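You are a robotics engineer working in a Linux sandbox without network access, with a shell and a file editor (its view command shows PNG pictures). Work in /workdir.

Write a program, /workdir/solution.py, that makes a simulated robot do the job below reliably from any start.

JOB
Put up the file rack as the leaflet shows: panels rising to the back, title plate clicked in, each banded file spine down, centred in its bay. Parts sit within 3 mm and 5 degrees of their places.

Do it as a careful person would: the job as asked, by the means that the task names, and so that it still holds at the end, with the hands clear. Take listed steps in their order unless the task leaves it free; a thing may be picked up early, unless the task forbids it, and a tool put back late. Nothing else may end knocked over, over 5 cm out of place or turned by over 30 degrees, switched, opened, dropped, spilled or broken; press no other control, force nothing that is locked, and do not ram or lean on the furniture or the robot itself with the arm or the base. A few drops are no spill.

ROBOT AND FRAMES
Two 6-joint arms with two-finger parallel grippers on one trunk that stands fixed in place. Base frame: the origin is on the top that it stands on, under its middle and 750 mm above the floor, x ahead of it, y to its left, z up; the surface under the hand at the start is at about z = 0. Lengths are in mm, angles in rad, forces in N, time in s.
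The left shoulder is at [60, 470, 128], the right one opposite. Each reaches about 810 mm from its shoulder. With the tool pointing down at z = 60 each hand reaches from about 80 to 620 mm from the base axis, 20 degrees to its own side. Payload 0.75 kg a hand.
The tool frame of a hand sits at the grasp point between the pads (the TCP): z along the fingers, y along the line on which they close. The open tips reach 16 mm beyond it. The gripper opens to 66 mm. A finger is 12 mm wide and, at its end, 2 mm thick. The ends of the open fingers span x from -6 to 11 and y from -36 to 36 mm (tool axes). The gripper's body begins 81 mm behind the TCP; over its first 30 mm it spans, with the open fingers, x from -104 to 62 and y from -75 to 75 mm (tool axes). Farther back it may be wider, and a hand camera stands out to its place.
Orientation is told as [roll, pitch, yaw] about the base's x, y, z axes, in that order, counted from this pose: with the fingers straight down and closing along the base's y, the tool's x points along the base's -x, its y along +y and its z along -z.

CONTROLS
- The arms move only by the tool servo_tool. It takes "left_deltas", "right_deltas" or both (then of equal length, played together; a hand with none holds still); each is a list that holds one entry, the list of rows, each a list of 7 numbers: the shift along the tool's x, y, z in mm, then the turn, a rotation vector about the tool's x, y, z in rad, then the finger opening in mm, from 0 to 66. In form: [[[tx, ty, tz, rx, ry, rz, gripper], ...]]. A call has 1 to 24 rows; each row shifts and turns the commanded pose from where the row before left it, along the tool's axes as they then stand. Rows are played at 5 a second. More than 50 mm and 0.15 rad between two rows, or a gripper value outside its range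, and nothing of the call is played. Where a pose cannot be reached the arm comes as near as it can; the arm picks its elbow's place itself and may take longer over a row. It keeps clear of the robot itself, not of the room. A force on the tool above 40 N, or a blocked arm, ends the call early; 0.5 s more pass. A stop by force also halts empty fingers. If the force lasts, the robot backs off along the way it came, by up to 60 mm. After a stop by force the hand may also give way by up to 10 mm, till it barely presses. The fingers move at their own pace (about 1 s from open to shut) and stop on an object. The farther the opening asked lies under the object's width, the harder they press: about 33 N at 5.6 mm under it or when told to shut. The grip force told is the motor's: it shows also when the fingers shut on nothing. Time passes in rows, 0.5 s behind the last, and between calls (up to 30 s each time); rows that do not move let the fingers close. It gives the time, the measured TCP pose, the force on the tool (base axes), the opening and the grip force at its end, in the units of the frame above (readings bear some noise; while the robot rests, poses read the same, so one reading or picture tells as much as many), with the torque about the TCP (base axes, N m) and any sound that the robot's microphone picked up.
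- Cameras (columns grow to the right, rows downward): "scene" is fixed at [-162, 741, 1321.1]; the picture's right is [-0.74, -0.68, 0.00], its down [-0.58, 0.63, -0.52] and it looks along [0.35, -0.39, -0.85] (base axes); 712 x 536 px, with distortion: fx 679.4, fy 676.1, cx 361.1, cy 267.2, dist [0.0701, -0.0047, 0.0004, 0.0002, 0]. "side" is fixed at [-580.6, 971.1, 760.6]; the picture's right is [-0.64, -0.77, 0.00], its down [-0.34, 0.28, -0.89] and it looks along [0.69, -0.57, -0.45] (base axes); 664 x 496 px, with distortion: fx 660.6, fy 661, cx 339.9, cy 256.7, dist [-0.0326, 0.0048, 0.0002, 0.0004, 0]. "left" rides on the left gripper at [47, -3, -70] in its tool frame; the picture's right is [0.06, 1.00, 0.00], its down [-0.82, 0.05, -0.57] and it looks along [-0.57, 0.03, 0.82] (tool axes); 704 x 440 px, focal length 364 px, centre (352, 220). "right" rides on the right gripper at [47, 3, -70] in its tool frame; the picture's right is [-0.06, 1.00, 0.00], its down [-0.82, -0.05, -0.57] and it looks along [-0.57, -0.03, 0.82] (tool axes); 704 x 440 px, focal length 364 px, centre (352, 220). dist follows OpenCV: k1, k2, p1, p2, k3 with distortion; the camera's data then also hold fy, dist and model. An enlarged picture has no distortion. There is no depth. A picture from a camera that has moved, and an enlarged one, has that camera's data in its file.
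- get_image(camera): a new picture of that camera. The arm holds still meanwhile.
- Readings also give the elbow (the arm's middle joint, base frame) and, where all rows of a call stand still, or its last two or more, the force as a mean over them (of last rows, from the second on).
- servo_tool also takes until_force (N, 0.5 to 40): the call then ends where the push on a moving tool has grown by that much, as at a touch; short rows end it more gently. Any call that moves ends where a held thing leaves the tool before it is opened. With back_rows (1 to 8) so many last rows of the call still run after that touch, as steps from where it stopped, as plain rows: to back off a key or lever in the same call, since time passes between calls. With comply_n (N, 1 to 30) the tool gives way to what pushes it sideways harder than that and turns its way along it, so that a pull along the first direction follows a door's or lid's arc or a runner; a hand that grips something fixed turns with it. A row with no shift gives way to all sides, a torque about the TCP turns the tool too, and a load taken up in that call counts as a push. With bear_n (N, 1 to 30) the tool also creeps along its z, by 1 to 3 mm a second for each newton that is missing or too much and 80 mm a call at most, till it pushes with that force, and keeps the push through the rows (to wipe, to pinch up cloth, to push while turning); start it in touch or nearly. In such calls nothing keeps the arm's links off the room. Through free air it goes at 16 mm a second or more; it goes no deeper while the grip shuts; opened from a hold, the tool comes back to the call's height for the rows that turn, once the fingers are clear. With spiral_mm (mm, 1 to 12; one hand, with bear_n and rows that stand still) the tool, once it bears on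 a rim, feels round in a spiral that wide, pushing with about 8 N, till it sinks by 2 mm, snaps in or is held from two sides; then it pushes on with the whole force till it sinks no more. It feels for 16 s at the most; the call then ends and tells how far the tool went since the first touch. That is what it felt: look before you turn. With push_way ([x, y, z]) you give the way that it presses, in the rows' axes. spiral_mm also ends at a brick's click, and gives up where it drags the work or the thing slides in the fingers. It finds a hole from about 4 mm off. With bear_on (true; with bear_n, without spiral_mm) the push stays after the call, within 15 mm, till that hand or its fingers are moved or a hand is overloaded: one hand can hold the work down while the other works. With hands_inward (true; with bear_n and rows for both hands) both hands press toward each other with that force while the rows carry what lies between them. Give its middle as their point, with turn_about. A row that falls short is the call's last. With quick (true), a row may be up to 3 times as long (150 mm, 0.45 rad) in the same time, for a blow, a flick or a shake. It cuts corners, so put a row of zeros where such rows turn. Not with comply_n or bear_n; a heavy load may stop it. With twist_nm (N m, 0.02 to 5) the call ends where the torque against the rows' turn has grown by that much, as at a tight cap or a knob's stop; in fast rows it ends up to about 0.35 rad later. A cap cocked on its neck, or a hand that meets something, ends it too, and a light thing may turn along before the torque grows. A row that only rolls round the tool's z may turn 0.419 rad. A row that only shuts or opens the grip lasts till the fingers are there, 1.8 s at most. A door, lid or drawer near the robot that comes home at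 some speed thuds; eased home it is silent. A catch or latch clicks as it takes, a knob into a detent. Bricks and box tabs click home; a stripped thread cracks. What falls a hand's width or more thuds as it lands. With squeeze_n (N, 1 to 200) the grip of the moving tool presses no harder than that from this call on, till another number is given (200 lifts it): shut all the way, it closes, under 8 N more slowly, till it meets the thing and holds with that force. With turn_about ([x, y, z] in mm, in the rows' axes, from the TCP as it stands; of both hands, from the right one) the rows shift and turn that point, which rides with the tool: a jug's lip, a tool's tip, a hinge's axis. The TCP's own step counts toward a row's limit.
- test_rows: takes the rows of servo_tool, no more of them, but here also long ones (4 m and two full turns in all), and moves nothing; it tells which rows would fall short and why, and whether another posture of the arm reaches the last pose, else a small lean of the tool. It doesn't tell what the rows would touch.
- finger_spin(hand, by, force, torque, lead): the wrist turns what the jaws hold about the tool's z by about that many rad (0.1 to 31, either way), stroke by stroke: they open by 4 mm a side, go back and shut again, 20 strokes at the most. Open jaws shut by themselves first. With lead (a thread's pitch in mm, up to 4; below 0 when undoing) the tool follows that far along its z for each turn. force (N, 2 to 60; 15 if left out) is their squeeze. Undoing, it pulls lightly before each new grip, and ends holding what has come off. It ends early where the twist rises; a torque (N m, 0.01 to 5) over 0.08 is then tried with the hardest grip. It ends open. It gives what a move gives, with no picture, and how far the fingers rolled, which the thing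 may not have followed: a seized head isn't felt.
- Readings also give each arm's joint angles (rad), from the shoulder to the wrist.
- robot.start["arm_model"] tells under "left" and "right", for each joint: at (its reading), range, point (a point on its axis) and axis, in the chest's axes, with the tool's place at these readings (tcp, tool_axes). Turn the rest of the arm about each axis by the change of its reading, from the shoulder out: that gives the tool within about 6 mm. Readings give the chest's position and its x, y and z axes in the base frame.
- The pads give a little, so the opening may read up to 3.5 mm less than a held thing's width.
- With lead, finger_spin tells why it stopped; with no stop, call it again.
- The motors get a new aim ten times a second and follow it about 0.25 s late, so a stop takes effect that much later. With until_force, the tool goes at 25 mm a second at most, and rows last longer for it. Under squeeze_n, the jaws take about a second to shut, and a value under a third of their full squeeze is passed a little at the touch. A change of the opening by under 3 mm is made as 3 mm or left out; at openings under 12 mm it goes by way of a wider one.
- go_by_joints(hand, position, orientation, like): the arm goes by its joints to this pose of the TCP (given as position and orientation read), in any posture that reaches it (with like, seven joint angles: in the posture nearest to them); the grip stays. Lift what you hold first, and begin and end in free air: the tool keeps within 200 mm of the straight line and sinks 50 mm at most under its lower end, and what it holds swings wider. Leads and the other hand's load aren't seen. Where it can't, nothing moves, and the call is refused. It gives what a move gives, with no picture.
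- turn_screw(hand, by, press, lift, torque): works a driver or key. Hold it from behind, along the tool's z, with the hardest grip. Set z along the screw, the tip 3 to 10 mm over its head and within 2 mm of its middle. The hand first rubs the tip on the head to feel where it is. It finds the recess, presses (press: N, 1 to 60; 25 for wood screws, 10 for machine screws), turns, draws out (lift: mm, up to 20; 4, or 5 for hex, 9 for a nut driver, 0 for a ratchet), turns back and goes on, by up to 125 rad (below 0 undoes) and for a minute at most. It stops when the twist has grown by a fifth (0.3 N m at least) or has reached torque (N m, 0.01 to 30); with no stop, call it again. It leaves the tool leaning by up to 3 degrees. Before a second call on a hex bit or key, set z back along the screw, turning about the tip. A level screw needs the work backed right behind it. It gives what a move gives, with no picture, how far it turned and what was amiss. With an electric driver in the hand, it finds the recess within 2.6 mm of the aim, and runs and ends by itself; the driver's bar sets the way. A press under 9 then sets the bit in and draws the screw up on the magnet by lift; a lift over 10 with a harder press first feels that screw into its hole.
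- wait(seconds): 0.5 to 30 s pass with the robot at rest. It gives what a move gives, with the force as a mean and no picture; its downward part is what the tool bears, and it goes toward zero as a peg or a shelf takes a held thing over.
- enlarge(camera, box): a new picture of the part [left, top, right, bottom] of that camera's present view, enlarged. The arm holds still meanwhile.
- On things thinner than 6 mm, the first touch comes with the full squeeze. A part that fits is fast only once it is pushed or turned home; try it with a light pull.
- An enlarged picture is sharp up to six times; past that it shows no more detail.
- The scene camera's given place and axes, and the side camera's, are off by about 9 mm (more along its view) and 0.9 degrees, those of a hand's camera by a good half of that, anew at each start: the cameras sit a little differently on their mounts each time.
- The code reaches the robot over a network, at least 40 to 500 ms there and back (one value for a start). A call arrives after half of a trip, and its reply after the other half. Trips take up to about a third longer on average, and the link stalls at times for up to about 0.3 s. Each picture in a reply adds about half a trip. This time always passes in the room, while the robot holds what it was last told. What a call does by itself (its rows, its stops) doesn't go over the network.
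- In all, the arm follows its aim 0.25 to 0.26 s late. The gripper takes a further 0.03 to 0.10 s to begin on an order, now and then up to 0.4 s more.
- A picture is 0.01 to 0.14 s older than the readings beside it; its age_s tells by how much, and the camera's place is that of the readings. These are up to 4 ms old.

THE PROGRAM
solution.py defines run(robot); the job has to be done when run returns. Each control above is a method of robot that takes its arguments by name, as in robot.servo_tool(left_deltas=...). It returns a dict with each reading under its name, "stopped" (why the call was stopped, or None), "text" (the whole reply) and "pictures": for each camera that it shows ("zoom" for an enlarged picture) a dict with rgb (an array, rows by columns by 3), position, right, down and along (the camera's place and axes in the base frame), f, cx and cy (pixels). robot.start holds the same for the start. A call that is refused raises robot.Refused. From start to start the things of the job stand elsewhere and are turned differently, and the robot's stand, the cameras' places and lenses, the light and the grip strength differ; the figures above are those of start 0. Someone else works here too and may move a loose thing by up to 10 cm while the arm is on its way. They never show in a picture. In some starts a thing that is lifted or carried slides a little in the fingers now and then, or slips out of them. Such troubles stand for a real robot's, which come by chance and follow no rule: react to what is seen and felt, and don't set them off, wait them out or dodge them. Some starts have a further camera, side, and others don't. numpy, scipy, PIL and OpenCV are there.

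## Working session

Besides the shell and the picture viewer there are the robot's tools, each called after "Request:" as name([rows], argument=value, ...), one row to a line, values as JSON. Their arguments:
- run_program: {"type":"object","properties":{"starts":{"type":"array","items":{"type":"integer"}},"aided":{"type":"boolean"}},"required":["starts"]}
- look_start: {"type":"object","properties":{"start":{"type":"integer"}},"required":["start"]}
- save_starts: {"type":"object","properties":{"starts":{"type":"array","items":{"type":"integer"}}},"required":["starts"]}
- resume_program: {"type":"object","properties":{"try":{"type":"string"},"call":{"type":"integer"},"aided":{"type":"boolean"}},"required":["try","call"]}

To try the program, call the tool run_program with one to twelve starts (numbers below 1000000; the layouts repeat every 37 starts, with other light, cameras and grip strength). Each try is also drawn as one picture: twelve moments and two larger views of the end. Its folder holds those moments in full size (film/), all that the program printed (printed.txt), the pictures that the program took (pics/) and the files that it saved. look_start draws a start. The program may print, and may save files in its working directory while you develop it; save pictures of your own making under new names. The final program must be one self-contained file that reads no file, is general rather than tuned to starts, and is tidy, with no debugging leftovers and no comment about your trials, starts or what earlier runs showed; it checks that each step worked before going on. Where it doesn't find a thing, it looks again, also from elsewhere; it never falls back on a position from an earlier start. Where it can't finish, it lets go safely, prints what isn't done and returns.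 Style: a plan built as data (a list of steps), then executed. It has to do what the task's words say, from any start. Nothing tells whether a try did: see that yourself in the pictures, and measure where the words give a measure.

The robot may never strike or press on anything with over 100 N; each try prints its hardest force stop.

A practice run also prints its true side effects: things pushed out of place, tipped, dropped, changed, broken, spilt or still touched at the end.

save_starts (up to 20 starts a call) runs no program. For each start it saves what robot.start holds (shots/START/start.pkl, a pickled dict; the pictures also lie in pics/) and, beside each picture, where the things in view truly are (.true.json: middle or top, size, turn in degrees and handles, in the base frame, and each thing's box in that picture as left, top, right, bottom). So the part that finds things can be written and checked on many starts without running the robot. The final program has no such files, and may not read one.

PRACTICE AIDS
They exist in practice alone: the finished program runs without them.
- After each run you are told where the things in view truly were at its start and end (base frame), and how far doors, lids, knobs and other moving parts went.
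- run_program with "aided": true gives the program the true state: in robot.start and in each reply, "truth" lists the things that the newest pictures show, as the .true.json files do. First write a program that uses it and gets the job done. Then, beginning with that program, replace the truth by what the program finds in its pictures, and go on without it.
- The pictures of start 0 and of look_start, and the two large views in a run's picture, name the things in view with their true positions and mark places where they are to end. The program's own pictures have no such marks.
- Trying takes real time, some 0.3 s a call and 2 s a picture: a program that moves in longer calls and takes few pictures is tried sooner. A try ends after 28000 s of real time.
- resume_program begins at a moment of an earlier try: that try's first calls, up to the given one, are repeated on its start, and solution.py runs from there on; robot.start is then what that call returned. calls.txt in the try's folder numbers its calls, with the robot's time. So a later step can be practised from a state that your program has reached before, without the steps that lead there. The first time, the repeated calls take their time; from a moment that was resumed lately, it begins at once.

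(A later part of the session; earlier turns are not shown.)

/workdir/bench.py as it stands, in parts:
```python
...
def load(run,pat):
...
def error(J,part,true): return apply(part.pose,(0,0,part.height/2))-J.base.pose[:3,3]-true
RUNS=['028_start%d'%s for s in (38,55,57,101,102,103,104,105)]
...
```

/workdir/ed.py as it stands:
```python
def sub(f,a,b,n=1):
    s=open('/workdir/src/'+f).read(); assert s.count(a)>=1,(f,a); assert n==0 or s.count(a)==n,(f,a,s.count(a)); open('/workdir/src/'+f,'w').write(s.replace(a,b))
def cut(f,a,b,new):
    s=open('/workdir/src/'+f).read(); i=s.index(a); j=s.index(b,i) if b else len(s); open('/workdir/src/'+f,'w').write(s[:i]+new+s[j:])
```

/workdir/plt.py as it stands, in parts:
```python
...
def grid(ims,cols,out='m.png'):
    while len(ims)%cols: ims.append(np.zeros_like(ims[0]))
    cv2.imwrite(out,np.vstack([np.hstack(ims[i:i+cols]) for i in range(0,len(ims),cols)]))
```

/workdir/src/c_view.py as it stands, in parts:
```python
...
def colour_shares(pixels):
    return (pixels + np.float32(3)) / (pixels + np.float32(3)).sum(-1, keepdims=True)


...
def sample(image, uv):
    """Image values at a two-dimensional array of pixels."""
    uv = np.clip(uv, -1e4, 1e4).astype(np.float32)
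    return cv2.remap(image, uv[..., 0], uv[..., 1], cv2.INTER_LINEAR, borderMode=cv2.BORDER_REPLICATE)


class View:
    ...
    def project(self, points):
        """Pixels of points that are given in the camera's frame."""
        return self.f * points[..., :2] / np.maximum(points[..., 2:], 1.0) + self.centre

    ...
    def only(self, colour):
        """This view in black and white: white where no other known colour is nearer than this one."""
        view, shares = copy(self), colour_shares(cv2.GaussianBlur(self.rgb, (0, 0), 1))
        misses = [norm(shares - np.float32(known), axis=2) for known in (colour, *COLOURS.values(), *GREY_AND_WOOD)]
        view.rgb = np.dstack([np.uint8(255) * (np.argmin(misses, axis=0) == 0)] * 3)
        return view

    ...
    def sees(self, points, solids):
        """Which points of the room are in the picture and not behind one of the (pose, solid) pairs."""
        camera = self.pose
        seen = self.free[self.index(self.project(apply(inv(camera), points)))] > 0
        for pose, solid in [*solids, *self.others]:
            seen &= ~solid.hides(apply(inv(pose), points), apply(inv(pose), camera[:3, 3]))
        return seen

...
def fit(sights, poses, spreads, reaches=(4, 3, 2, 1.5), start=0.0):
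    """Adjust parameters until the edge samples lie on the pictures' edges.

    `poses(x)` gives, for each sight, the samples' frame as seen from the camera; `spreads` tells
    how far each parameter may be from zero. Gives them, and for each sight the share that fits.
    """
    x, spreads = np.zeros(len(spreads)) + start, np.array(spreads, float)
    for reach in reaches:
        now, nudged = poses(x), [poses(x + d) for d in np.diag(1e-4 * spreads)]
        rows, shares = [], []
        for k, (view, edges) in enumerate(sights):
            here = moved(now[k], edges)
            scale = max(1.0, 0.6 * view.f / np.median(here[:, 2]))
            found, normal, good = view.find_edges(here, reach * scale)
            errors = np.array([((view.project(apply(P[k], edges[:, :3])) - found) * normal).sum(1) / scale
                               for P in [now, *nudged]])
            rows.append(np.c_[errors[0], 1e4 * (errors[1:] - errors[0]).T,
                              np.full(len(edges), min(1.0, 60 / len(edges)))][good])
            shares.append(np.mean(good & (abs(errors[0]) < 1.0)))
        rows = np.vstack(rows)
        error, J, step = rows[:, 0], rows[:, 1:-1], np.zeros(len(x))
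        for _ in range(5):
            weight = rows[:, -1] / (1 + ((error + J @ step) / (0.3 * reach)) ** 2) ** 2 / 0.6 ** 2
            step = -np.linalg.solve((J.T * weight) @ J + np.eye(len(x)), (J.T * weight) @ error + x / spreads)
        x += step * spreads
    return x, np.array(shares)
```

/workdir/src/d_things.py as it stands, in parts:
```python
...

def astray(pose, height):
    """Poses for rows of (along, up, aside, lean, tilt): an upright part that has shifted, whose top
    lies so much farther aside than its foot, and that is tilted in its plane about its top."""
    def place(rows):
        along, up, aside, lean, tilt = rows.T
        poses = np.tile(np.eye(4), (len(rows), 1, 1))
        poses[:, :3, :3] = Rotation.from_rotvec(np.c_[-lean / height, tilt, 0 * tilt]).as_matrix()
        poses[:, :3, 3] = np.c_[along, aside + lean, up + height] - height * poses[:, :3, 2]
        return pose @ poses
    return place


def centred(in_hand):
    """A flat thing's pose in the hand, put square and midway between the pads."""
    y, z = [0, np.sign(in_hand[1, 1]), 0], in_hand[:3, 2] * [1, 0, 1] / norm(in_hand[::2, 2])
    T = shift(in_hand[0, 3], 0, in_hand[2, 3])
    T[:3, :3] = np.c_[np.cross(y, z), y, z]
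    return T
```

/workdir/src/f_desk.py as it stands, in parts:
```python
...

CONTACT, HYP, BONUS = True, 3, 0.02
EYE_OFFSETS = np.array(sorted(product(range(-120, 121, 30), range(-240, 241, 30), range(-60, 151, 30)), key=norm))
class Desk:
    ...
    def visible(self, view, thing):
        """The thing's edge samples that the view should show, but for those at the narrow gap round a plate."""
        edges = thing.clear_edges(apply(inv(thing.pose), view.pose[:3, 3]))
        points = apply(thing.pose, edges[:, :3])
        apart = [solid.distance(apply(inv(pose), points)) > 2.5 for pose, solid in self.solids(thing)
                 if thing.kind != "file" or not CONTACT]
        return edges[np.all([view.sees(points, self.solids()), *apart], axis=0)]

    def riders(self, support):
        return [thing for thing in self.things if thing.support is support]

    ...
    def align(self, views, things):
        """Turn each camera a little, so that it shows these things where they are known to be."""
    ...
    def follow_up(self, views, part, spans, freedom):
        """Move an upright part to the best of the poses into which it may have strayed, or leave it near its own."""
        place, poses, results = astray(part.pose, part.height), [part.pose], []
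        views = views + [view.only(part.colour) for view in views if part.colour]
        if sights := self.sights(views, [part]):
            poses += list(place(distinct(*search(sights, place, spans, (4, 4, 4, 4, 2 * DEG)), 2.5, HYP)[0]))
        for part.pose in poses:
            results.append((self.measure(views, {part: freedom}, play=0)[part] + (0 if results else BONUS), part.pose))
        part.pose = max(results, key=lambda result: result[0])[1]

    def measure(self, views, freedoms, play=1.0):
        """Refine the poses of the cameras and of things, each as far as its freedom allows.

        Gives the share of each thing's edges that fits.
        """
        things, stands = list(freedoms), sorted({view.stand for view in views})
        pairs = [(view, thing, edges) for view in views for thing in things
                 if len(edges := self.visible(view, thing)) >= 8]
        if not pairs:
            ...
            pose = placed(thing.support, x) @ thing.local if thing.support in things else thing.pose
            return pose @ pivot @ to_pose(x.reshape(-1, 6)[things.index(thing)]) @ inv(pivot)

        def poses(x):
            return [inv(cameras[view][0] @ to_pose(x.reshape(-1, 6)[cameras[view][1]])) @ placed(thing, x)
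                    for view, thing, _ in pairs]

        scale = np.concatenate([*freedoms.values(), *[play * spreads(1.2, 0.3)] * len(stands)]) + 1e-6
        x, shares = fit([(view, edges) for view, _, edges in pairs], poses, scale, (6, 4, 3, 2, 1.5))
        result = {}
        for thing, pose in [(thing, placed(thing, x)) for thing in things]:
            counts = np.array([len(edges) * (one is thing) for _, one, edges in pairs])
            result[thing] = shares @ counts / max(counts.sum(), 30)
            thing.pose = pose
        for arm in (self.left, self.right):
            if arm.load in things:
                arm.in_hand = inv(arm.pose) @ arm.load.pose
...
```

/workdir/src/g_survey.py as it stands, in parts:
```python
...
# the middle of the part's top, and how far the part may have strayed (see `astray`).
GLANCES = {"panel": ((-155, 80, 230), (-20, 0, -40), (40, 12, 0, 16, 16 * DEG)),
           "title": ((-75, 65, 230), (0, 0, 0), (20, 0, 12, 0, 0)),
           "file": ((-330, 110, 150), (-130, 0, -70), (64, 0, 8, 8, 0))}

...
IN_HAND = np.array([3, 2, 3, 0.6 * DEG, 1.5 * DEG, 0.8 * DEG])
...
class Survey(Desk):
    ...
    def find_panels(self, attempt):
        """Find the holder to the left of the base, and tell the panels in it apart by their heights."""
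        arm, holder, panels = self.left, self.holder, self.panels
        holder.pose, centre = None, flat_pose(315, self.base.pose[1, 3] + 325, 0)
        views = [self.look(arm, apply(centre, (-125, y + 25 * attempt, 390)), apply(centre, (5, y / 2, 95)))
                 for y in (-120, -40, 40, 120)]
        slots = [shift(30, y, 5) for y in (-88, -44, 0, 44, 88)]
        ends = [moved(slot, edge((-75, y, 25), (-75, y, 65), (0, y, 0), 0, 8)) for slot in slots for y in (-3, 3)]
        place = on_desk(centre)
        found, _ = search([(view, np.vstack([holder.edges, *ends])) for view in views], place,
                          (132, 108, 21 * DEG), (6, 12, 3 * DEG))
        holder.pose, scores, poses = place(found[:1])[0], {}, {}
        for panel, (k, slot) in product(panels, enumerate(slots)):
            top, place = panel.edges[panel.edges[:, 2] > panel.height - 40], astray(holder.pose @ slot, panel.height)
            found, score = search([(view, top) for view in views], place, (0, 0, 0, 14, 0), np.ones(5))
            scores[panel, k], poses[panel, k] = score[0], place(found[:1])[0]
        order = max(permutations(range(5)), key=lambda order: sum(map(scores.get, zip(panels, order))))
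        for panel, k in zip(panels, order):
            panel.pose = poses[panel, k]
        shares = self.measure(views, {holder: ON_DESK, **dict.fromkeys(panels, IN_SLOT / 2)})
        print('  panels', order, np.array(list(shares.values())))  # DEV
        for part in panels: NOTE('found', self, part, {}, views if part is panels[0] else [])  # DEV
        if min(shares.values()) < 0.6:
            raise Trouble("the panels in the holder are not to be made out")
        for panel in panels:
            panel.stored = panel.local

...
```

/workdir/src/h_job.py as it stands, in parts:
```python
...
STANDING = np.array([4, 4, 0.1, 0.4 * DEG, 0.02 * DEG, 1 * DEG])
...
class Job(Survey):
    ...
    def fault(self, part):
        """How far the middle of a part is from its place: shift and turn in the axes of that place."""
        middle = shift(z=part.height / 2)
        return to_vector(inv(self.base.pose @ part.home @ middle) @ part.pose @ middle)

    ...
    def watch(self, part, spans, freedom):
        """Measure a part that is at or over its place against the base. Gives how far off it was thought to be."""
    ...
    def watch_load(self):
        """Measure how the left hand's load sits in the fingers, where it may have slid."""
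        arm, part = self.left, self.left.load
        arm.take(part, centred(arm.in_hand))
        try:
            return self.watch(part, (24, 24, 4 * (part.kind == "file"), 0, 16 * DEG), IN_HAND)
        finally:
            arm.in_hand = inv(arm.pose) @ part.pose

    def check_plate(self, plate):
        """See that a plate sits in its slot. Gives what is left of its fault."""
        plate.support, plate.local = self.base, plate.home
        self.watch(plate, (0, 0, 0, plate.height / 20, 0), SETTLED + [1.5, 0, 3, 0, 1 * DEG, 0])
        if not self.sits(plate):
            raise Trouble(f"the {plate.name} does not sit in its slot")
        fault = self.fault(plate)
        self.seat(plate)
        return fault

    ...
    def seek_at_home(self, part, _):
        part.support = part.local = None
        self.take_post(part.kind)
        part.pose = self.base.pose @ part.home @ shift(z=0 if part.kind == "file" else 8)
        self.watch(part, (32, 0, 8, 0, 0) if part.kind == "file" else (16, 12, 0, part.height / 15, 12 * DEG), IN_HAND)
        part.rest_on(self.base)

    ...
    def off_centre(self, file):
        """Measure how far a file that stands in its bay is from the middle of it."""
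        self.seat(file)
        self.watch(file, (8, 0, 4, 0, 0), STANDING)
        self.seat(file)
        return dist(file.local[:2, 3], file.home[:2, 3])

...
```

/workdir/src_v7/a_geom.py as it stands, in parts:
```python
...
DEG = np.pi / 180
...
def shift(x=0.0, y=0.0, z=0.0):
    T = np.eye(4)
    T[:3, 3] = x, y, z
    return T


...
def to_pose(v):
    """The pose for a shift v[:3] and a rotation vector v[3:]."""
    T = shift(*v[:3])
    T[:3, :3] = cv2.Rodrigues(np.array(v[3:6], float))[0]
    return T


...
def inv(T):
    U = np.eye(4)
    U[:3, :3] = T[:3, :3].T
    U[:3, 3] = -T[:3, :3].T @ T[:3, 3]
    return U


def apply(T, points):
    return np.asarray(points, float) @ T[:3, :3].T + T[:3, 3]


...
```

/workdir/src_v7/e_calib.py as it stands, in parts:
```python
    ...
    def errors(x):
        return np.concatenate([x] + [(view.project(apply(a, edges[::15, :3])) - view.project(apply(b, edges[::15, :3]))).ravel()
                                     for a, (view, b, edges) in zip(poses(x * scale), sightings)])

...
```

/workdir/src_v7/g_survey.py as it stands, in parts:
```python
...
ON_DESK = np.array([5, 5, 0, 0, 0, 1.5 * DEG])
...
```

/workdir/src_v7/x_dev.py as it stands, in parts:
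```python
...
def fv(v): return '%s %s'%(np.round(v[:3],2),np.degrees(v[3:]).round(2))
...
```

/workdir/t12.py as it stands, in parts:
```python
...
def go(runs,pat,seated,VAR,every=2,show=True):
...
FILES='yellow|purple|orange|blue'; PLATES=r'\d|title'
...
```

View /workdir/m.png

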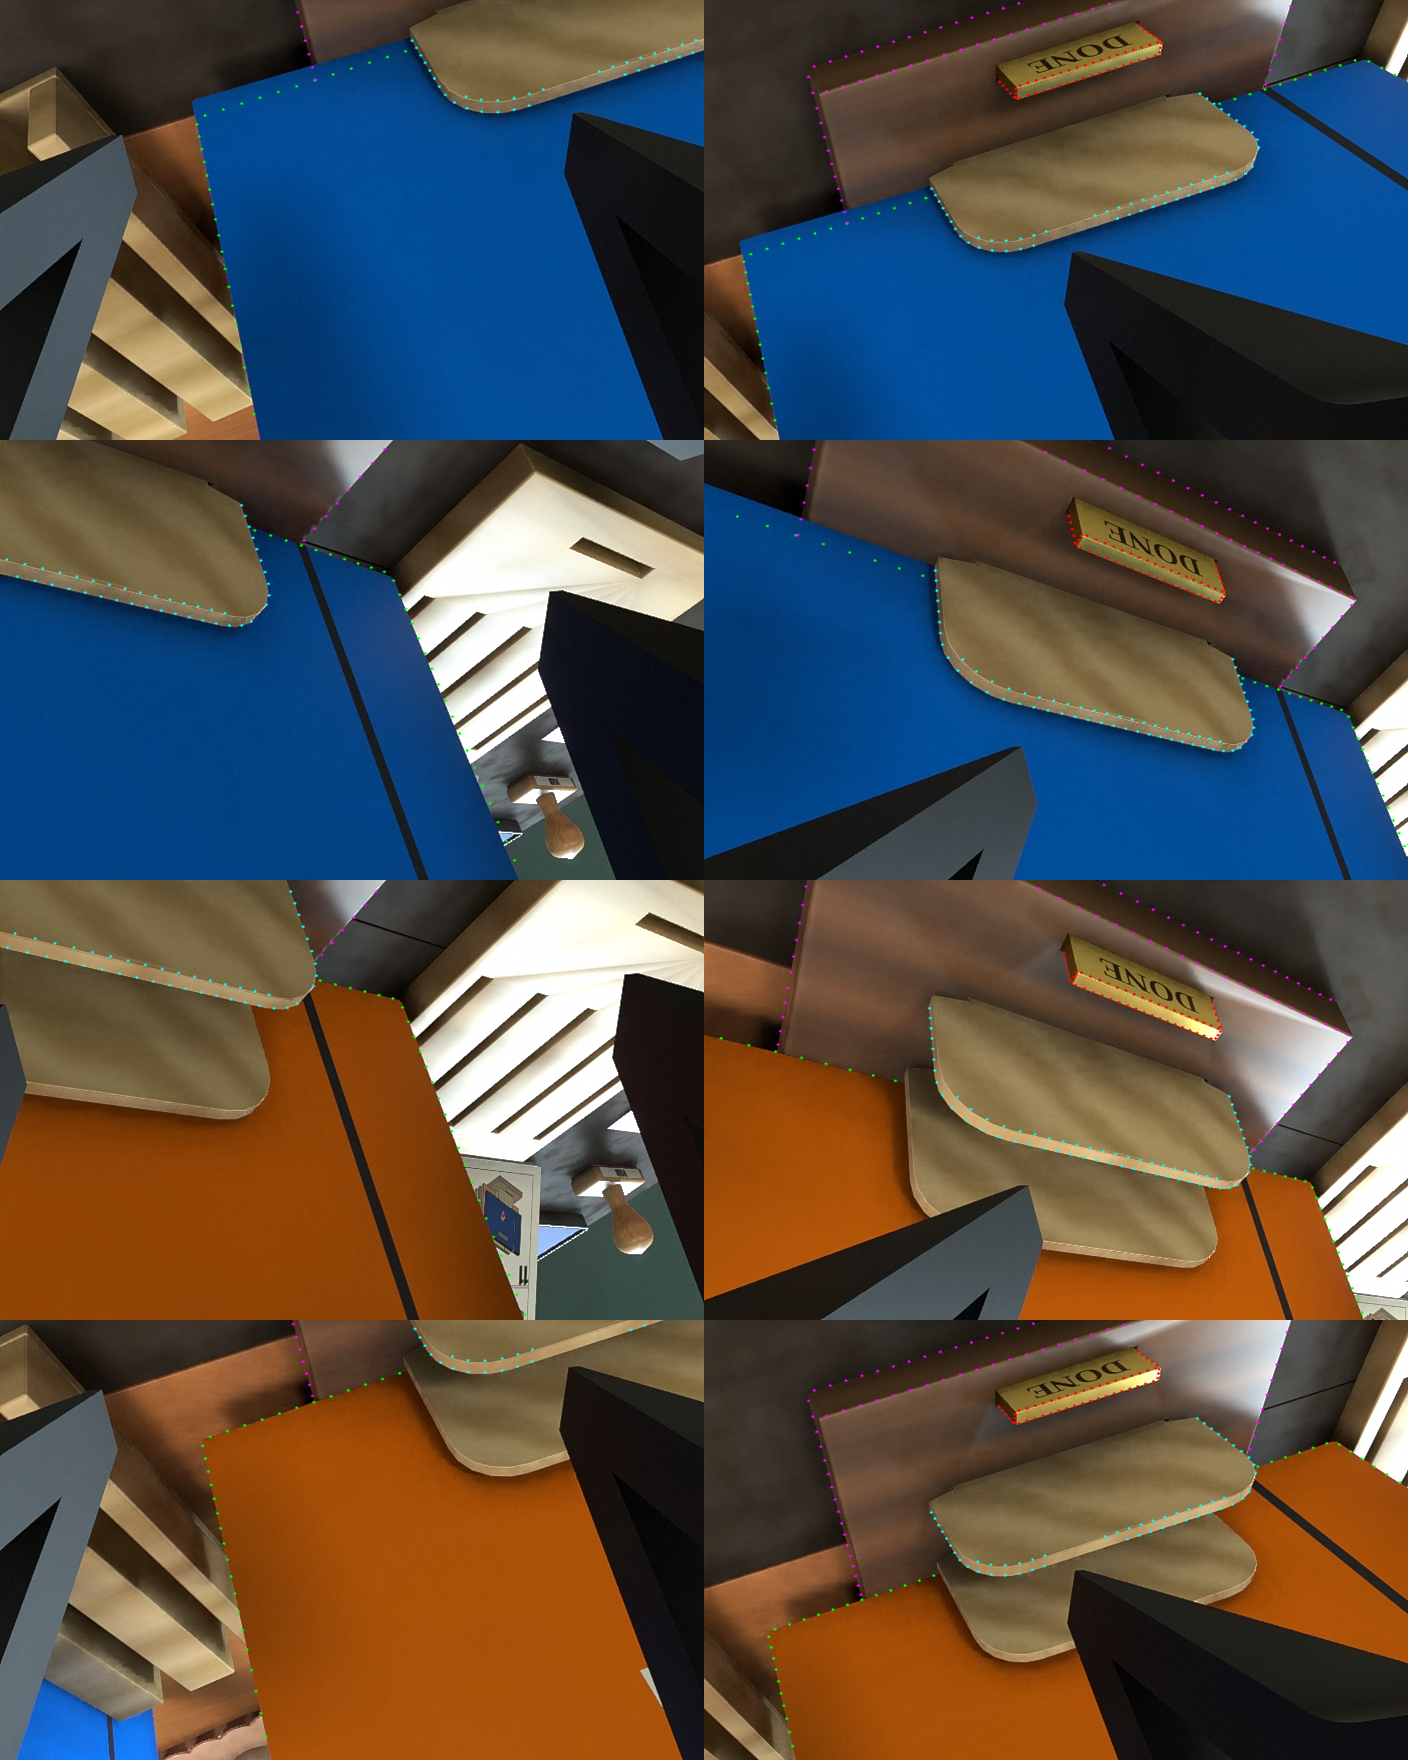

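```bash
cd /workdir; python - <<'E'
from ed import *
cut('d_things.py','def astray','def centred','''def astray(pose, height):
    """Poses for rows of (along, up, aside, lean, tilt, yaw): an upright part that has shifted, whose top
    lies so much farther aside than its foot, and that is turned about its top, in its plane and out of it."""
    def place(rows):
        along, up, aside, lean, tilt, yaw = rows.T
        poses = np.tile(np.eye(4), (len(rows), 1, 1))
        poses[:, :3, :3] = Rotation.from_rotvec(np.c_[-lean / height, tilt, yaw]).as_matrix()
        poses[:, :3, 3] = np.c_[along, aside + lean, up + height] - height * poses[:, :3, 2]
        return pose @ poses
    return place


''')
sub('f_desk.py','(4, 4, 4, 4, 2 * DEG)), 2.5, HYP)','(4, 4, 4, 4, 2 * DEG, DEG)), 2.5, HYP)')
sub('f_desk.py','def measure(self, views, freedoms, play=1.0):','def measure(self, views, freedoms, play=1.0):')
sub('f_desk.py','poses, scale, (6, 4, 3, 2, 1.5))','poses, scale, (6, 4, 3, 2, 1.5) if play else WIDE)')
sub('f_desk.py','CONTACT, HYP, BONUS = True, 3, 0.02','CONTACT, HYP, BONUS, WIDE, YAW, YAW2 = True, 3, 0.02, (6, 4, 3, 2, 1.5), 3 * DEG, 0')
sub('g_survey.py','(40, 12, 0, 16, 16 * DEG)','(40, 12, 0, 16, 16 * DEG, 0)')
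sub('g_survey.py','(20, 0, 12, 0, 0)','(20, 0, 12, 0, 0, 0)')
sub('g_survey.py','(64, 0, 8, 8, 0)','(64, 0, 8, 8, 0, 0)')
sub('g_survey.py','(0, 0, 0, 14, 0), np.ones(5))','(0, 0, 0, 14, 0, 0), np.ones(6))')
sub('h_job.py','(24, 24, 4 * (part.kind == "file"), 0, 16 * DEG)','(24, 24, 4 * (part.kind == "file"), 0, 16 * DEG, YAW2 * (part.kind == "file"))')
sub('h_job.py','(0, 0, 0, plate.height / 20, 0)','(0, 0, 0, plate.height / 20, 0, 0)')
sub('h_job.py','''self.watch(part, (32, 0, 8, 0, 0) if part.kind == "file" else (16, 12, 0, part.height / 15, 12 * DEG), IN_HAND)''','''spans = (32, 0, 8, 0, 0, 3 * DEG) if part.kind == "file" else (16, 12, 0, part.height / 15, 12 * DEG, 0)
        self.watch(part, spans, IN_HAND)''')
sub('h_job.py','(8, 0, 4, 0, 0), STANDING','(8, 0, 8, 0, 0, YAW), STANDING')
E
cat > t14.py <<'E'
from t12 import *
W=(14,10,6,4,3,2,1.5)
if sys.argv[1]=='0':
    go(RUNS,FILES,True,{'yaw':{},'wide':{'WIDE':W}},show=1.5)
else:
    go(RUNS,FILES,False,{'wide':{'WIDE':W},'yaw':{'YAW2':DEG}},1,show=1.5)
E
export OMP_NUM_THREADS=1 OPENBLAS_NUM_THREADS=1; (python t14.py 0 > o0.txt 2>&1 & python t14.py 1 > o1.txt 2>&1; wait); cat o0.txt o1.txt
```

```text
102 ora  [ 4.8 -1.1 -3.5] sh 0.91/0.83  [ 2.5 -1.2 -3.5] 0.98/0.86 3.5s |  [ 2.5 -1.2 -3.5] 0.98/0.86 3.8s
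yaw 56 mean [ 0.31 -0.01 -0.55] sd [0.58 0.59 0.4 ] max [2.55 1.45 3.48] refused 0
wide 56 mean [ 0.31 -0.01 -0.55] sd [0.58 0.59 0.4 ] max [2.55 1.45 3.48] refused 0
38 blu  [ 0.6 -1.4  0.5] sh 0.96/0.98  [ 1.1 -1.9 -0.3] 0.99/0.99 4.2s |  [ 1.1 -1.8 -0.3] 0.99/0.99 5.0s
38 blu  [ 1.1 -0.9  0.8] sh 0.97/0.99  [ 1.1 -1.5 -0.3] 0.97/0.90 4.4s |  [ 1.1 -1.5 -0.3] 0.97/0.90 5.2s
55 yel  [ 1.7  1.7 -4. ] sh 0.95/0.85  [ 0.1  2.4 -0.1] 0.98/0.96 4.3s |  [ 0.1  2.4 -0.1] 0.98/0.96 4.4s
57 blu  [ 1.5 -0.7  1.4] sh 0.94/0.84  [ 2.  -0.7  1.1] 0.97/0.85 4.1s |  [ 2.  -0.7  1.2] 0.97/0.85 4.6s
101 pur  [ 0.3 -0.7  1. ] sh 0.96/0.90  [-6.3 -9.   5.9] 0.96/0.88 4.0s |  [ 0.  -0.8  0.9] 0.95/0.90 4.5s
101 ora     [0.1 0.7 0.8] sh 0.95/0.95  [ 0.6 -0.4 -0. ] 0.95/1.00 4.1s |  [ 5.7 -1.8 -6.6] 0.95/0.82 4.7s
101 ora  [ 1.8  0.4 -1.2] sh 0.97/0.86  [ 0.6 -2.  -0.7] 0.96/0.87 4.2s |  [ 0.8 -2.1 -0.7] 0.96/0.87 4.7s
101 blu     [6.6 2.2 1.4] sh 0.66/0.91  [ 1.7  1.2 -0.2] 0.99/0.94 3.6s |  [ 1.7  1.2 -0.2] 0.99/0.94 4.0s
102 yel  [ 6.   0.4 -3.7] sh 0.88/0.84  [ 1.4 -1.1 -1.8] 0.97/0.86 3.6s |  [ 1.4 -1.1 -1.8] 0.97/0.86 4.0s
105 ora     [1.1 0.7 1.6] sh 0.88/0.93  [-0.   1.   2.3] 0.90/0.93 4.7s |     [0.2 1.  2.2] 0.90/0.92 5.4s
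105 blu  [ 4.6 -0.8  2.9] sh 0.90/0.87  [ 1.8 -1.   0.8] 0.93/0.91 4.3s |  [ 0.8 -0.9  1. ] 0.93/0.91 5.0s
105 blu  [ 1.1 -1.1  3.3] sh 0.81/0.88  [ 2.  -0.8  1.3] 0.92/0.89 4.2s |  [ 2.3 -0.9  0.9] 0.92/0.86 4.8s
105 blu  [ 4.3 -0.4  3.5] sh 0.84/0.86     [1.6 0.2 1. ] 0.89/1.00 4.4s |     [1.6 0.2 1. ] 0.89/1.00 5.3s
wide 54 mean [ 0.41 -0.44  0.51] sd [1.15 1.47 1.03] max [6.34 9.05 5.9 ] refused 0
yaw 54 mean [ 0.63 -0.32  0.28] sd [0.96 0.89 1.17] max [5.66 2.39 6.55] refused 0
```

```bash
cd /workdir; cat > t1.py <<'E'
from t12 import *
rng=np.random.default_rng(1)
J,part,V,true,e0,l=[c for c in load('028_start101','orange') if '[0.1 0.7 0.8]' in c[-1]][0]
rack=[J.base,*J.riders(J.base)]; J.align(V,rack); J.measure(V,{**dict.fromkeys(rack,np.zeros(6)),J.base:ON_DESK})
P=part.pose; m=J.measure
def mm(views,F,play=1):
    a=error(J,part,true); r=m(views,F,play); print('    ',a.round(1),'->',error(J,part,true).round(1),'%.2f'%r[part],np.degrees(J.fault(part)[3:]).round(1)); return r
J.measure=mm
for k in range(7):
    big=k%2; h=shift(z=part.height)
    d=np.r_[rng.normal()*2+big*rng.uniform(-15,15),rng.normal()*2.5,rng.normal()*1.5+big*rng.uniform(-12,8),rng.normal()*.4*DEG,(rng.normal()+big*rng.uniform(-9,9))*DEG,rng.normal()*.5*DEG]
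    part.pose=P@h@to_pose(d)@inv(h); print(fv(d))
    J.follow_up(V,part,(24,24,4,0,16*DEG,0),IN_HAND)
E
python t1.py
```

```text
[ 0.69  0.83 -1.95] [ 0.18 -0.54  0.18]
     [-1.4  0.7 -1.9] -> [ 0.7 -0.6 -0.2] 0.61 [ 0.7 -0.1 -0. ]
     [ 0.6 -0.4  0. ] -> [ 0.8 -0.6 -0.2] 0.61 [ 0.8 -0.1 -0. ]
     [ 5.5 -1.5 -7. ] -> [ 5.5 -1.9 -6.4] 0.63 [ 0.4 -0.  -0.1]
     [-2.4  0.7  2.1] -> [ 0.7 -0.5 -0.2] 0.62 [ 0.7 -0.1 -0. ]
[8.19 1.37 2.66] [-0.19 -5.99 -0.15]
     [-0.7 19.4  3.2] -> [-1.1 19.2  3.7] 0.24 [ 0.1 -5.9 -0.4]
     [ 4.7 -1.2 -6.2] -> [ 5.4 -1.8 -6.5] 0.64 [ 0.3  0.  -0.1]
     [-0.2  0.3 -0.1] -> [ 0.7 -0.5 -0.2] 0.61 [ 0.7 -0.1 -0. ]
     [-3.2  1.1  3. ] -> [ 0.6 -0.5 -0.2] 0.62 [ 0.7 -0.1 -0. ]
[-1.56  0.02 -0.41] [ 0.4  -2.71 -0.09]
     [-1.   2.9 -0.3] -> [ 2.1  1.6 -6.7] 0.33 [ 0.2 -2.1 -0.3]
     [-0.1 -0.3  0.7] -> [ 0.7 -0.5 -0.1] 0.61 [ 0.8 -0.1 -0. ]
     [ 4.8 -1.2 -5.4] -> [ 5.9 -1.9 -6.3] 0.63 [ 0.6 -0.1 -0. ]
     [ 1.9 -0.3 -2.3] -> [ 0.8 -0.5 -0.1] 0.62 [ 0.8 -0.1 -0. ]
[-11.02   0.54   3.65] [-0.15  9.55  0.33]
     [ -1.2 -31.6   5.4] -> [ -1.4 -33.2   4.9] 0.22 [-0.   9.3  0.3]
     [ 0.4 -1.8 -0.8] -> [ 0.8 -0.6 -0.3] 0.62 [ 0.7 -0.1  0. ]
     [ 1.4 -0.3 -3.5] -> [ 0.8 -0.6 -0.2] 0.61 [ 0.7 -0.1  0. ]
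     [ -7.8 -11.3   8. ] -> [ -7.8 -12.7   8. ] 0.48 [ 0.3 -0.7  0.6]
[-1.03  0.42  0.16] [-0.27 -0.07 -0.05]
     [-0.1 -2.   0.2] -> [ 0.7 -0.5 -0.1] 0.62 [ 0.7 -0.1 -0. ]
     [ 0.9 -0.  -1.8] -> [ 0.7 -0.5 -0.2] 0.62 [ 0.7 -0.1 -0. ]
     [ 3.9 -1.1 -5.8] -> [ 3.7 -1.  -5.2] 0.60 [-0.   0.2 -0.3]
     [-2.   1.   1.2] -> [ 0.6 -0.5 -0.2] 0.61 [ 0.7 -0.1 -0. ]
[ 7.78 -1.27  2.56] [ 0.13  4.62 -0.25]
     [ 0.7 -2.8  2.9] -> [-0.2 -1.2  5.9] 0.31 [ 0.5  4.4 -1.1]
     [ 0.8  0.1 -1. ] -> [ 0.7 -0.5 -0.1] 0.62 [ 0.8 -0.1 -0. ]
     [ 7.7 -1.8 -8.9] -> [ 7.4 -1.9 -9. ] 0.59 [ 0.2  0.2 -0.3]
     [-1.2  0.4  2. ] -> [ 0.7 -0.5 -0.1] 0.61 [ 0.8 -0.1 -0. ]
[ 1.76  2.29 -0.03] [-0.13  0.05 -0.49]
     [-2.2  0.6 -0. ] -> [ 0.7 -0.5 -0.2] 0.61 [ 0.7 -0.1 -0. ]
     [-0.2  0.5 -0. ] -> [ 0.7 -0.5 -0.2] 0.61 [ 0.7 -0.1 -0. ]
     [-3.2  1.6  3. ] -> [ 0.6 -0.4 -0.1] 0.61 [ 0.7 -0.1 -0.1]
     [ 3.7 -0.7 -5. ] -> [ 5.3 -1.7 -6.4] 0.64 [ 0.2  0.  -0.1]
```

```bash
cd /workdir; python - <<'E'
from ed import *
sub('c_view.py','colour_shares(cv2.GaussianBlur(self.rgb, (0, 0), 1))','colour_shares(cv2.medianBlur(self.rgb, 5))')
sub('c_view.py','(abs(errors[0]) < 1.0)','(abs(errors[0]) < max(1, reach / 1.5))')
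sub('f_desk.py','True, 3, 0.02, (6, 4, 3, 2, 1.5), 3','True, 3, 0.02, (6, 4, 3, 3), 3')
E
cat >> t1.py <<'E'
grid([x for v in V for x in (v.rgb[...,::-1],v.only(part.colour).rgb)],2)
E
python t1.py
```

```text
[ 0.69  0.83 -1.95] [ 0.18 -0.54  0.18]
     [-1.4  0.7 -1.9] -> [ 0.6 -0.4  0.3] 0.85 [ 0.9 -0.1 -0.1]
     [ 0.6 -0.4 -1. ] -> [ 0.7 -0.4  0.3] 0.86 [ 1.  -0.1 -0.1]
     [ 4.5 -1.5 -5. ] -> [ 5.5 -1.6 -6.1] 0.79 [ 0.5  0.1 -0.2]
     [-2.4  0.7  2.1] -> [ 0.6 -0.3  0.3] 0.85 [ 1.  -0.  -0.1]
[8.19 1.37 2.66] [-0.19 -5.99 -0.15]
     [-0.7 19.4  3.2] -> [-1.2 19.3  3.6] 0.34 [-0.  -6.  -0.5]
     [ 4.7 -1.2 -6.2] -> [ 5.4 -1.6 -6.2] 0.79 [ 0.4  0.1 -0.2]
     [-0.2  0.3 -0.1] -> [ 0.6 -0.3  0.3] 0.85 [ 0.9 -0.  -0.1]
     [-3.2  1.1  3. ] -> [ 0.6 -0.3  0.3] 0.85 [ 0.9 -0.  -0.2]
[-1.56  0.02 -0.41] [ 0.4  -2.71 -0.09]
     [-1.   2.9 -0.3] -> [ 2.4  1.1 -8.4] 0.55 [-0.3 -2.2 -0. ]
     [-0.1 -0.3  0.7] -> [ 0.7 -0.4  0.4] 0.86 [ 1.  -0.  -0.1]
     [ 5.8 -1.2 -6.4] -> [ 6.  -1.8 -6.2] 0.78 [ 0.8  0.  -0.1]
     [ 3.9 -1.2 -3.4] -> [ 5.3 -1.6 -6.1] 0.80 [ 0.4  0.1 -0.2]
[-11.02   0.54   3.65] [-0.15  9.55  0.33]
     [ -1.2 -31.6   5.4] -> [ -2.  -32.5   6.7] 0.36 [ 0.5  9.6 -0.1]
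     [ 0.4 -0.9 -1.1] -> [ 0.7 -0.4  0.3] 0.85 [ 0.9 -0.1 -0.1]
     [ -7.8 -11.4   7.8] -> [ -7.8 -12.4   8.5] 0.70 [ 0.5 -0.6  0.4]
     [-0.6 -2.6  0.4] -> [ 0.7 -0.4  0.3] 0.85 [ 0.9 -0.1 -0.1]
[-1.03  0.42  0.16] [-0.27 -0.07 -0.05]
     [-0.1 -2.   0.2] -> [ 0.6 -0.4  0.3] 0.85 [ 0.9 -0.  -0.1]
     [ 0.9 -0.  -1.8] -> [ 0.6 -0.4  0.3] 0.85 [ 0.9 -0.  -0.1]
     [ 4.9 -1.2 -6.8] -> [ 5.4 -1.6 -6.3] 0.79 [ 0.4  0.1 -0.2]
     [-2.   1.   1.2] -> [ 0.6 -0.3  0.3] 0.85 [ 0.9 -0.  -0.2]
[ 7.78 -1.27  2.56] [ 0.13  4.62 -0.25]
     [ 0.7 -2.8  2.9] -> [-0.9 -0.6  6.8] 0.45 [ 0.5  4.8 -1.5]
     [-0.2  0.2  0. ] -> [ 0.6 -0.3  0.3] 0.85 [ 0.9 -0.  -0.1]
     [ 7.7 -1.8 -8.9] -> [ 6.7 -1.8 -9.2] 0.79 [-0.3  0.3 -0.4]
     [ 2.7 -0.2 -3. ] -> [ 0.7 -0.4  0.4] 0.85 [ 1.  -0.1 -0.1]
[ 1.76  2.29 -0.03] [-0.13  0.05 -0.49]
     [-2.2  0.6 -0. ] -> [ 0.6 -0.3  0.3] 0.85 [ 0.9 -0.  -0.2]
     [-0.2  0.5 -0. ] -> [ 0.6 -0.3  0.3] 0.85 [ 0.9 -0.  -0.1]
     [-3.2  1.6  3. ] -> [ 0.5 -0.3  0.4] 0.84 [ 0.9 -0.  -0.2]
     [ 3.7 -0.7 -5. ] -> [ 5.3 -1.6 -6.2] 0.79 [ 0.4  0.1 -0.2]
```

View /workdir/m.png

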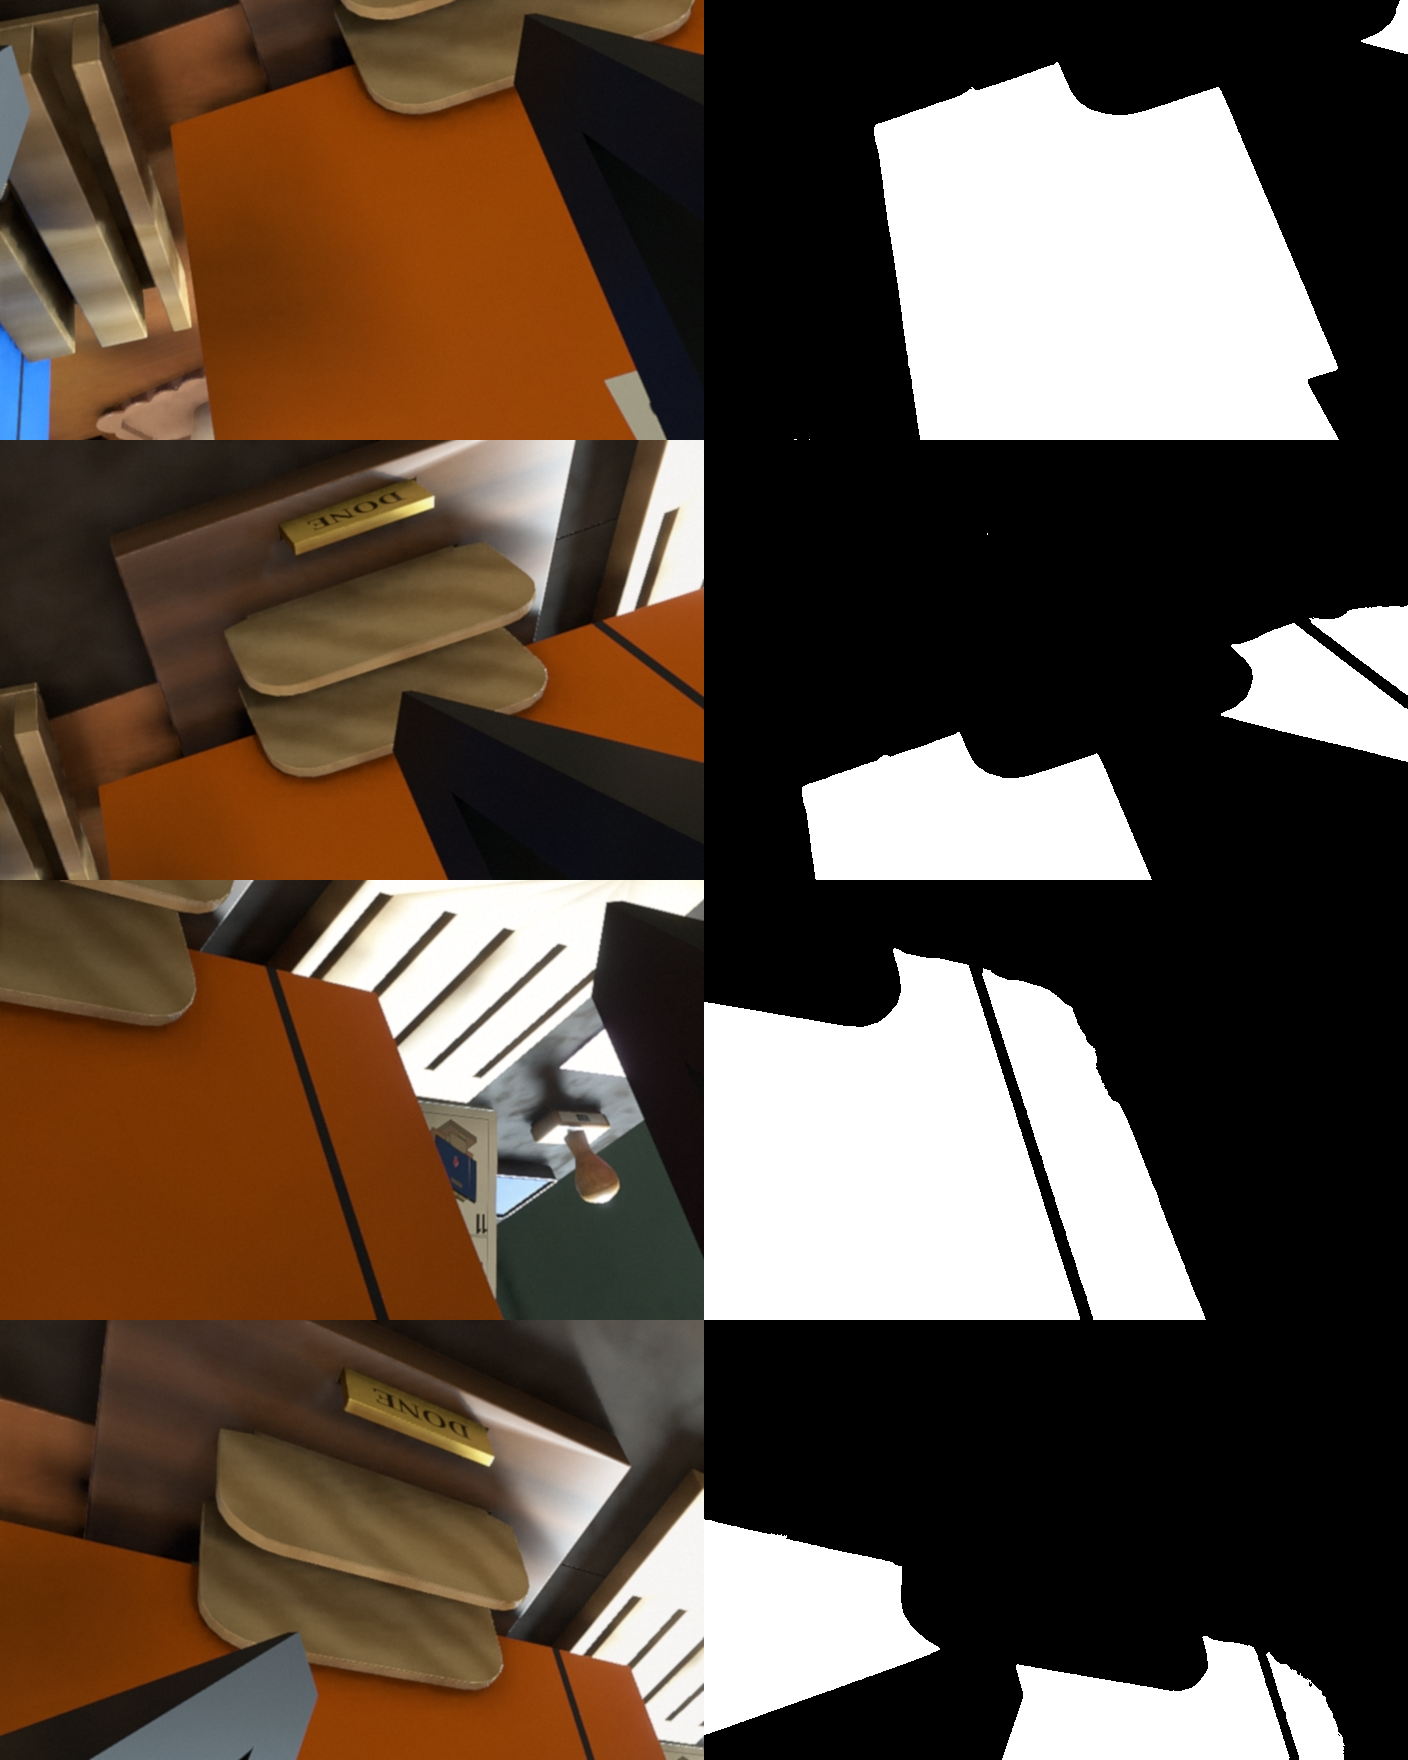

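```bash
cd /workdir; cat > t1.py <<'E'
from t12 import *
for run in RUNS[:6]:
  for pat in FILES.split('|'):
    J,part,V,true,e0,l=[c for c in load(run,pat) if 'lean' in c[-1]][-1]
    got=[]; dev.NOTE=lambda t,J,p,s,v: got.append(p.pose)
    with suppress(Trouble): J.off_centre(part)
    for v in V:
        xs=np.arange(135,165,.1); r=[]
        for z in (20,60,100,130):
            P=apply(got[0],np.c_[xs,0*xs+8.6,0*xs+z])
            if v.sees(P,[]).all() and J.visible(v,part).shape[0]>20:
                g=sample(v.rgb.astype(np.float32),v.project(apply(inv(v.pose),P))[None])[0].max(1); d=xs[g<(g.min()+np.median(g))/2]; r.append((z,round(float(d.min()),1),round(float(d.max()),1)))
        if len(r)>2: print(run[9:],pat,r)
E
python t1.py
```

```text
38 yellow [(20, 135.0, 150.2), (60, 156.2, 164.9), (100, 159.2, 164.9), (130, 157.5, 164.9)]
38 purple [(20, 138.1, 150.6), (60, 154.1, 163.0), (100, 152.6, 164.9), (130, 161.9, 164.9)]
38 orange [(20, 135.0, 145.9), (60, 151.4, 164.5), (100, 146.7, 164.8), (130, 162.5, 164.9)]
38 blue [(20, 137.8, 150.8), (60, 153.8, 162.6), (100, 150.5, 164.3), (130, 148.2, 162.5)]
38 blue [(20, 135.0, 150.7), (60, 153.2, 160.8), (100, 153.3, 164.9)]
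55 yellow [(20, 135.0, 144.2), (60, 135.0, 144.5), (100, 142.6, 145.0), (130, 145.6, 164.9)]
55 purple [(20, 135.0, 142.4), (60, 136.4, 162.2), (100, 158.7, 162.4), (130, 148.2, 164.9)]
55 orange [(20, 135.0, 143.2), (60, 135.0, 135.3), (100, 150.9, 164.9), (130, 154.4, 164.9)]
55 blue [(20, 138.2, 146.9), (60, 153.0, 164.4), (100, 150.7, 164.9), (130, 150.4, 163.1)]
55 blue [(20, 135.0, 140.8), (60, 159.8, 164.2), (100, 152.2, 163.5)]
57 yellow [(20, 145.1, 146.3), (60, 154.1, 164.9), (100, 154.7, 164.9), (130, 154.1, 164.9)]
57 purple [(20, 159.2, 164.9), (60, 157.4, 164.9), (100, 154.9, 164.9), (130, 154.4, 164.9)]
57 orange [(20, 149.0, 164.9), (60, 155.1, 164.9), (100, 158.8, 164.9)]
57 orange [(20, 142.3, 158.9), (60, 158.7, 164.9), (100, 158.1, 164.9), (130, 157.1, 164.9)]
57 blue [(20, 144.3, 164.9), (60, 159.8, 164.9), (100, 159.1, 164.9), (130, 159.2, 164.9)]
57 blue [(20, 150.3, 163.9), (60, 156.8, 164.9), (100, 156.3, 164.9)]
101 yellow [(20, 135.0, 144.4), (60, 135.0, 146.5), (100, 158.4, 164.9), (130, 161.0, 164.9)]
101 purple [(20, 135.2, 140.2), (60, 135.0, 136.8), (100, 135.0, 164.9), (130, 145.4, 164.9)]
101 orange [(20, 135.0, 141.9), (60, 135.0, 148.7), (100, 136.2, 164.9), (130, 146.1, 164.9)]
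101 orange [(20, 135.0, 145.4), (60, 135.3, 159.7), (100, 135.0, 164.9)]
101 blue [(20, 135.0, 141.9), (60, 135.0, 150.5), (100, 135.4, 161.1), (130, 142.4, 158.8)]
101 blue [(20, 135.0, 144.1), (60, 154.5, 164.9), (100, 139.8, 161.5), (130, 135.0, 149.6)]
102 yellow [(20, 151.5, 164.9), (60, 158.4, 164.9), (100, 157.2, 164.9), (130, 159.1, 164.9)]
102 purple [(20, 155.8, 164.9), (60, 159.7, 164.9), (100, 158.6, 164.9), (130, 158.5, 164.9)]
102 orange [(20, 135.0, 137.9), (60, 156.7, 164.9), (100, 157.6, 164.9), (130, 156.4, 164.9)]
102 orange [(20, 138.3, 148.3), (60, 156.5, 164.9), (100, 159.7, 164.9)]
102 blue [(20, 137.1, 164.9), (60, 158.3, 164.9), (100, 159.4, 164.9), (130, 158.9, 164.9)]
102 blue [(20, 142.9, 164.9), (60, 159.1, 164.9), (100, 158.0, 164.9), (130, 157.3, 164.9)]
103 yellow [(20, 140.1, 144.6), (60, 156.5, 164.9), (100, 159.3, 164.9), (130, 157.7, 164.9)]
103 purple [(20, 157.4, 164.4), (60, 154.1, 164.9), (100, 156.9, 164.9), (130, 156.2, 164.9)]
103 orange [(20, 136.4, 148.9), (60, 154.9, 164.9), (100, 160.1, 164.9), (130, 156.9, 164.9)]
103 orange [(20, 142.2, 150.1), (60, 154.2, 164.9), (100, 160.8, 164.9)]
103 blue [(20, 135.0, 148.3), (60, 156.3, 164.9), (100, 158.7, 164.9), (130, 155.6, 164.9)]
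103 blue [(20, 135.0, 140.1), (60, 156.3, 164.9), (100, 158.5, 164.9), (130, 155.0, 164.9)]
```

```bash
cd /workdir; sed -i 's/np.arange(135,165,.1)/np.arange(108,140,.1)/; s/RUNS\[:6\]/RUNS[1:5]/' t1.py; python t1.py
```

```text
55 yellow [(20, 115.2, 121.0), (60, 115.3, 121.0), (100, 115.3, 121.1), (130, 115.4, 121.1)]
55 purple [(20, 118.4, 120.9), (60, 115.2, 120.9), (100, 115.1, 120.8), (130, 115.0, 120.8)]
55 orange [(20, 115.4, 121.1), (60, 115.2, 120.9), (100, 115.1, 120.8), (130, 114.9, 120.8)]
55 blue [(20, 115.4, 121.1), (60, 115.2, 121.0), (100, 115.1, 120.9), (130, 114.9, 120.6)]
55 blue [(20, 115.4, 121.2), (60, 115.2, 121.0), (100, 115.0, 120.8)]
57 yellow [(20, 110.7, 120.5), (60, 117.7, 121.1), (100, 115.2, 120.9), (130, 115.2, 120.9)]
57 purple [(20, 131.1, 139.9), (60, 115.3, 121.0), (100, 115.2, 120.9), (130, 115.2, 120.8)]
57 orange [(20, 115.4, 121.1), (60, 115.3, 121.0), (100, 115.2, 121.0), (130, 115.2, 121.0)]
57 blue [(20, 115.7, 121.7), (60, 115.4, 121.2), (100, 115.0, 120.8), (130, 114.7, 120.6)]
57 blue [(20, 115.7, 121.5), (60, 115.2, 121.0), (100, 114.6, 120.2)]
57 blue [(20, 115.5, 121.4), (60, 115.0, 120.8), (100, 114.7, 120.4)]
101 yellow [(20, 115.5, 121.0), (60, 115.5, 121.0), (100, 115.5, 120.9), (130, 115.5, 121.0)]
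101 purple [(20, 117.6, 121.0), (60, 115.0, 120.9), (100, 115.0, 120.8), (130, 114.9, 120.6)]
101 orange [(20, 115.4, 120.9), (60, 115.3, 120.8), (100, 115.3, 120.7), (130, 115.3, 120.7)]
101 orange [(20, 115.5, 120.8), (60, 115.5, 120.8), (100, 115.6, 120.8)]
101 blue [(20, 115.3, 120.9), (60, 115.3, 120.8), (100, 115.3, 120.9), (130, 115.3, 120.9)]
101 blue [(20, 115.5, 120.9), (60, 115.6, 120.8), (100, 115.4, 120.8), (130, 115.4, 120.8)]
102 yellow [(20, 118.8, 121.1), (60, 115.3, 121.0), (100, 115.1, 120.7), (130, 114.9, 120.4)]
102 purple [(20, 126.9, 139.9), (60, 115.5, 121.0), (100, 115.5, 121.1), (130, 115.5, 121.0)]
102 orange [(20, 115.5, 120.9), (60, 115.4, 120.8), (100, 115.2, 120.7)]
102 orange [(20, 115.4, 121.1), (60, 115.3, 121.0), (100, 115.4, 120.9), (130, 115.3, 120.8)]
102 orange [(20, 115.4, 121.0), (60, 115.4, 120.9), (100, 115.4, 120.9)]
102 blue [(20, 115.3, 120.9), (60, 115.3, 120.9), (100, 115.1, 120.7)]
102 blue [(20, 115.3, 120.9), (60, 115.3, 120.9), (100, 115.3, 121.0), (130, 115.3, 120.9)]
102 blue [(20, 115.4, 121.0), (60, 115.3, 120.9), (100, 115.4, 120.8), (130, 115.4, 120.8)]
```

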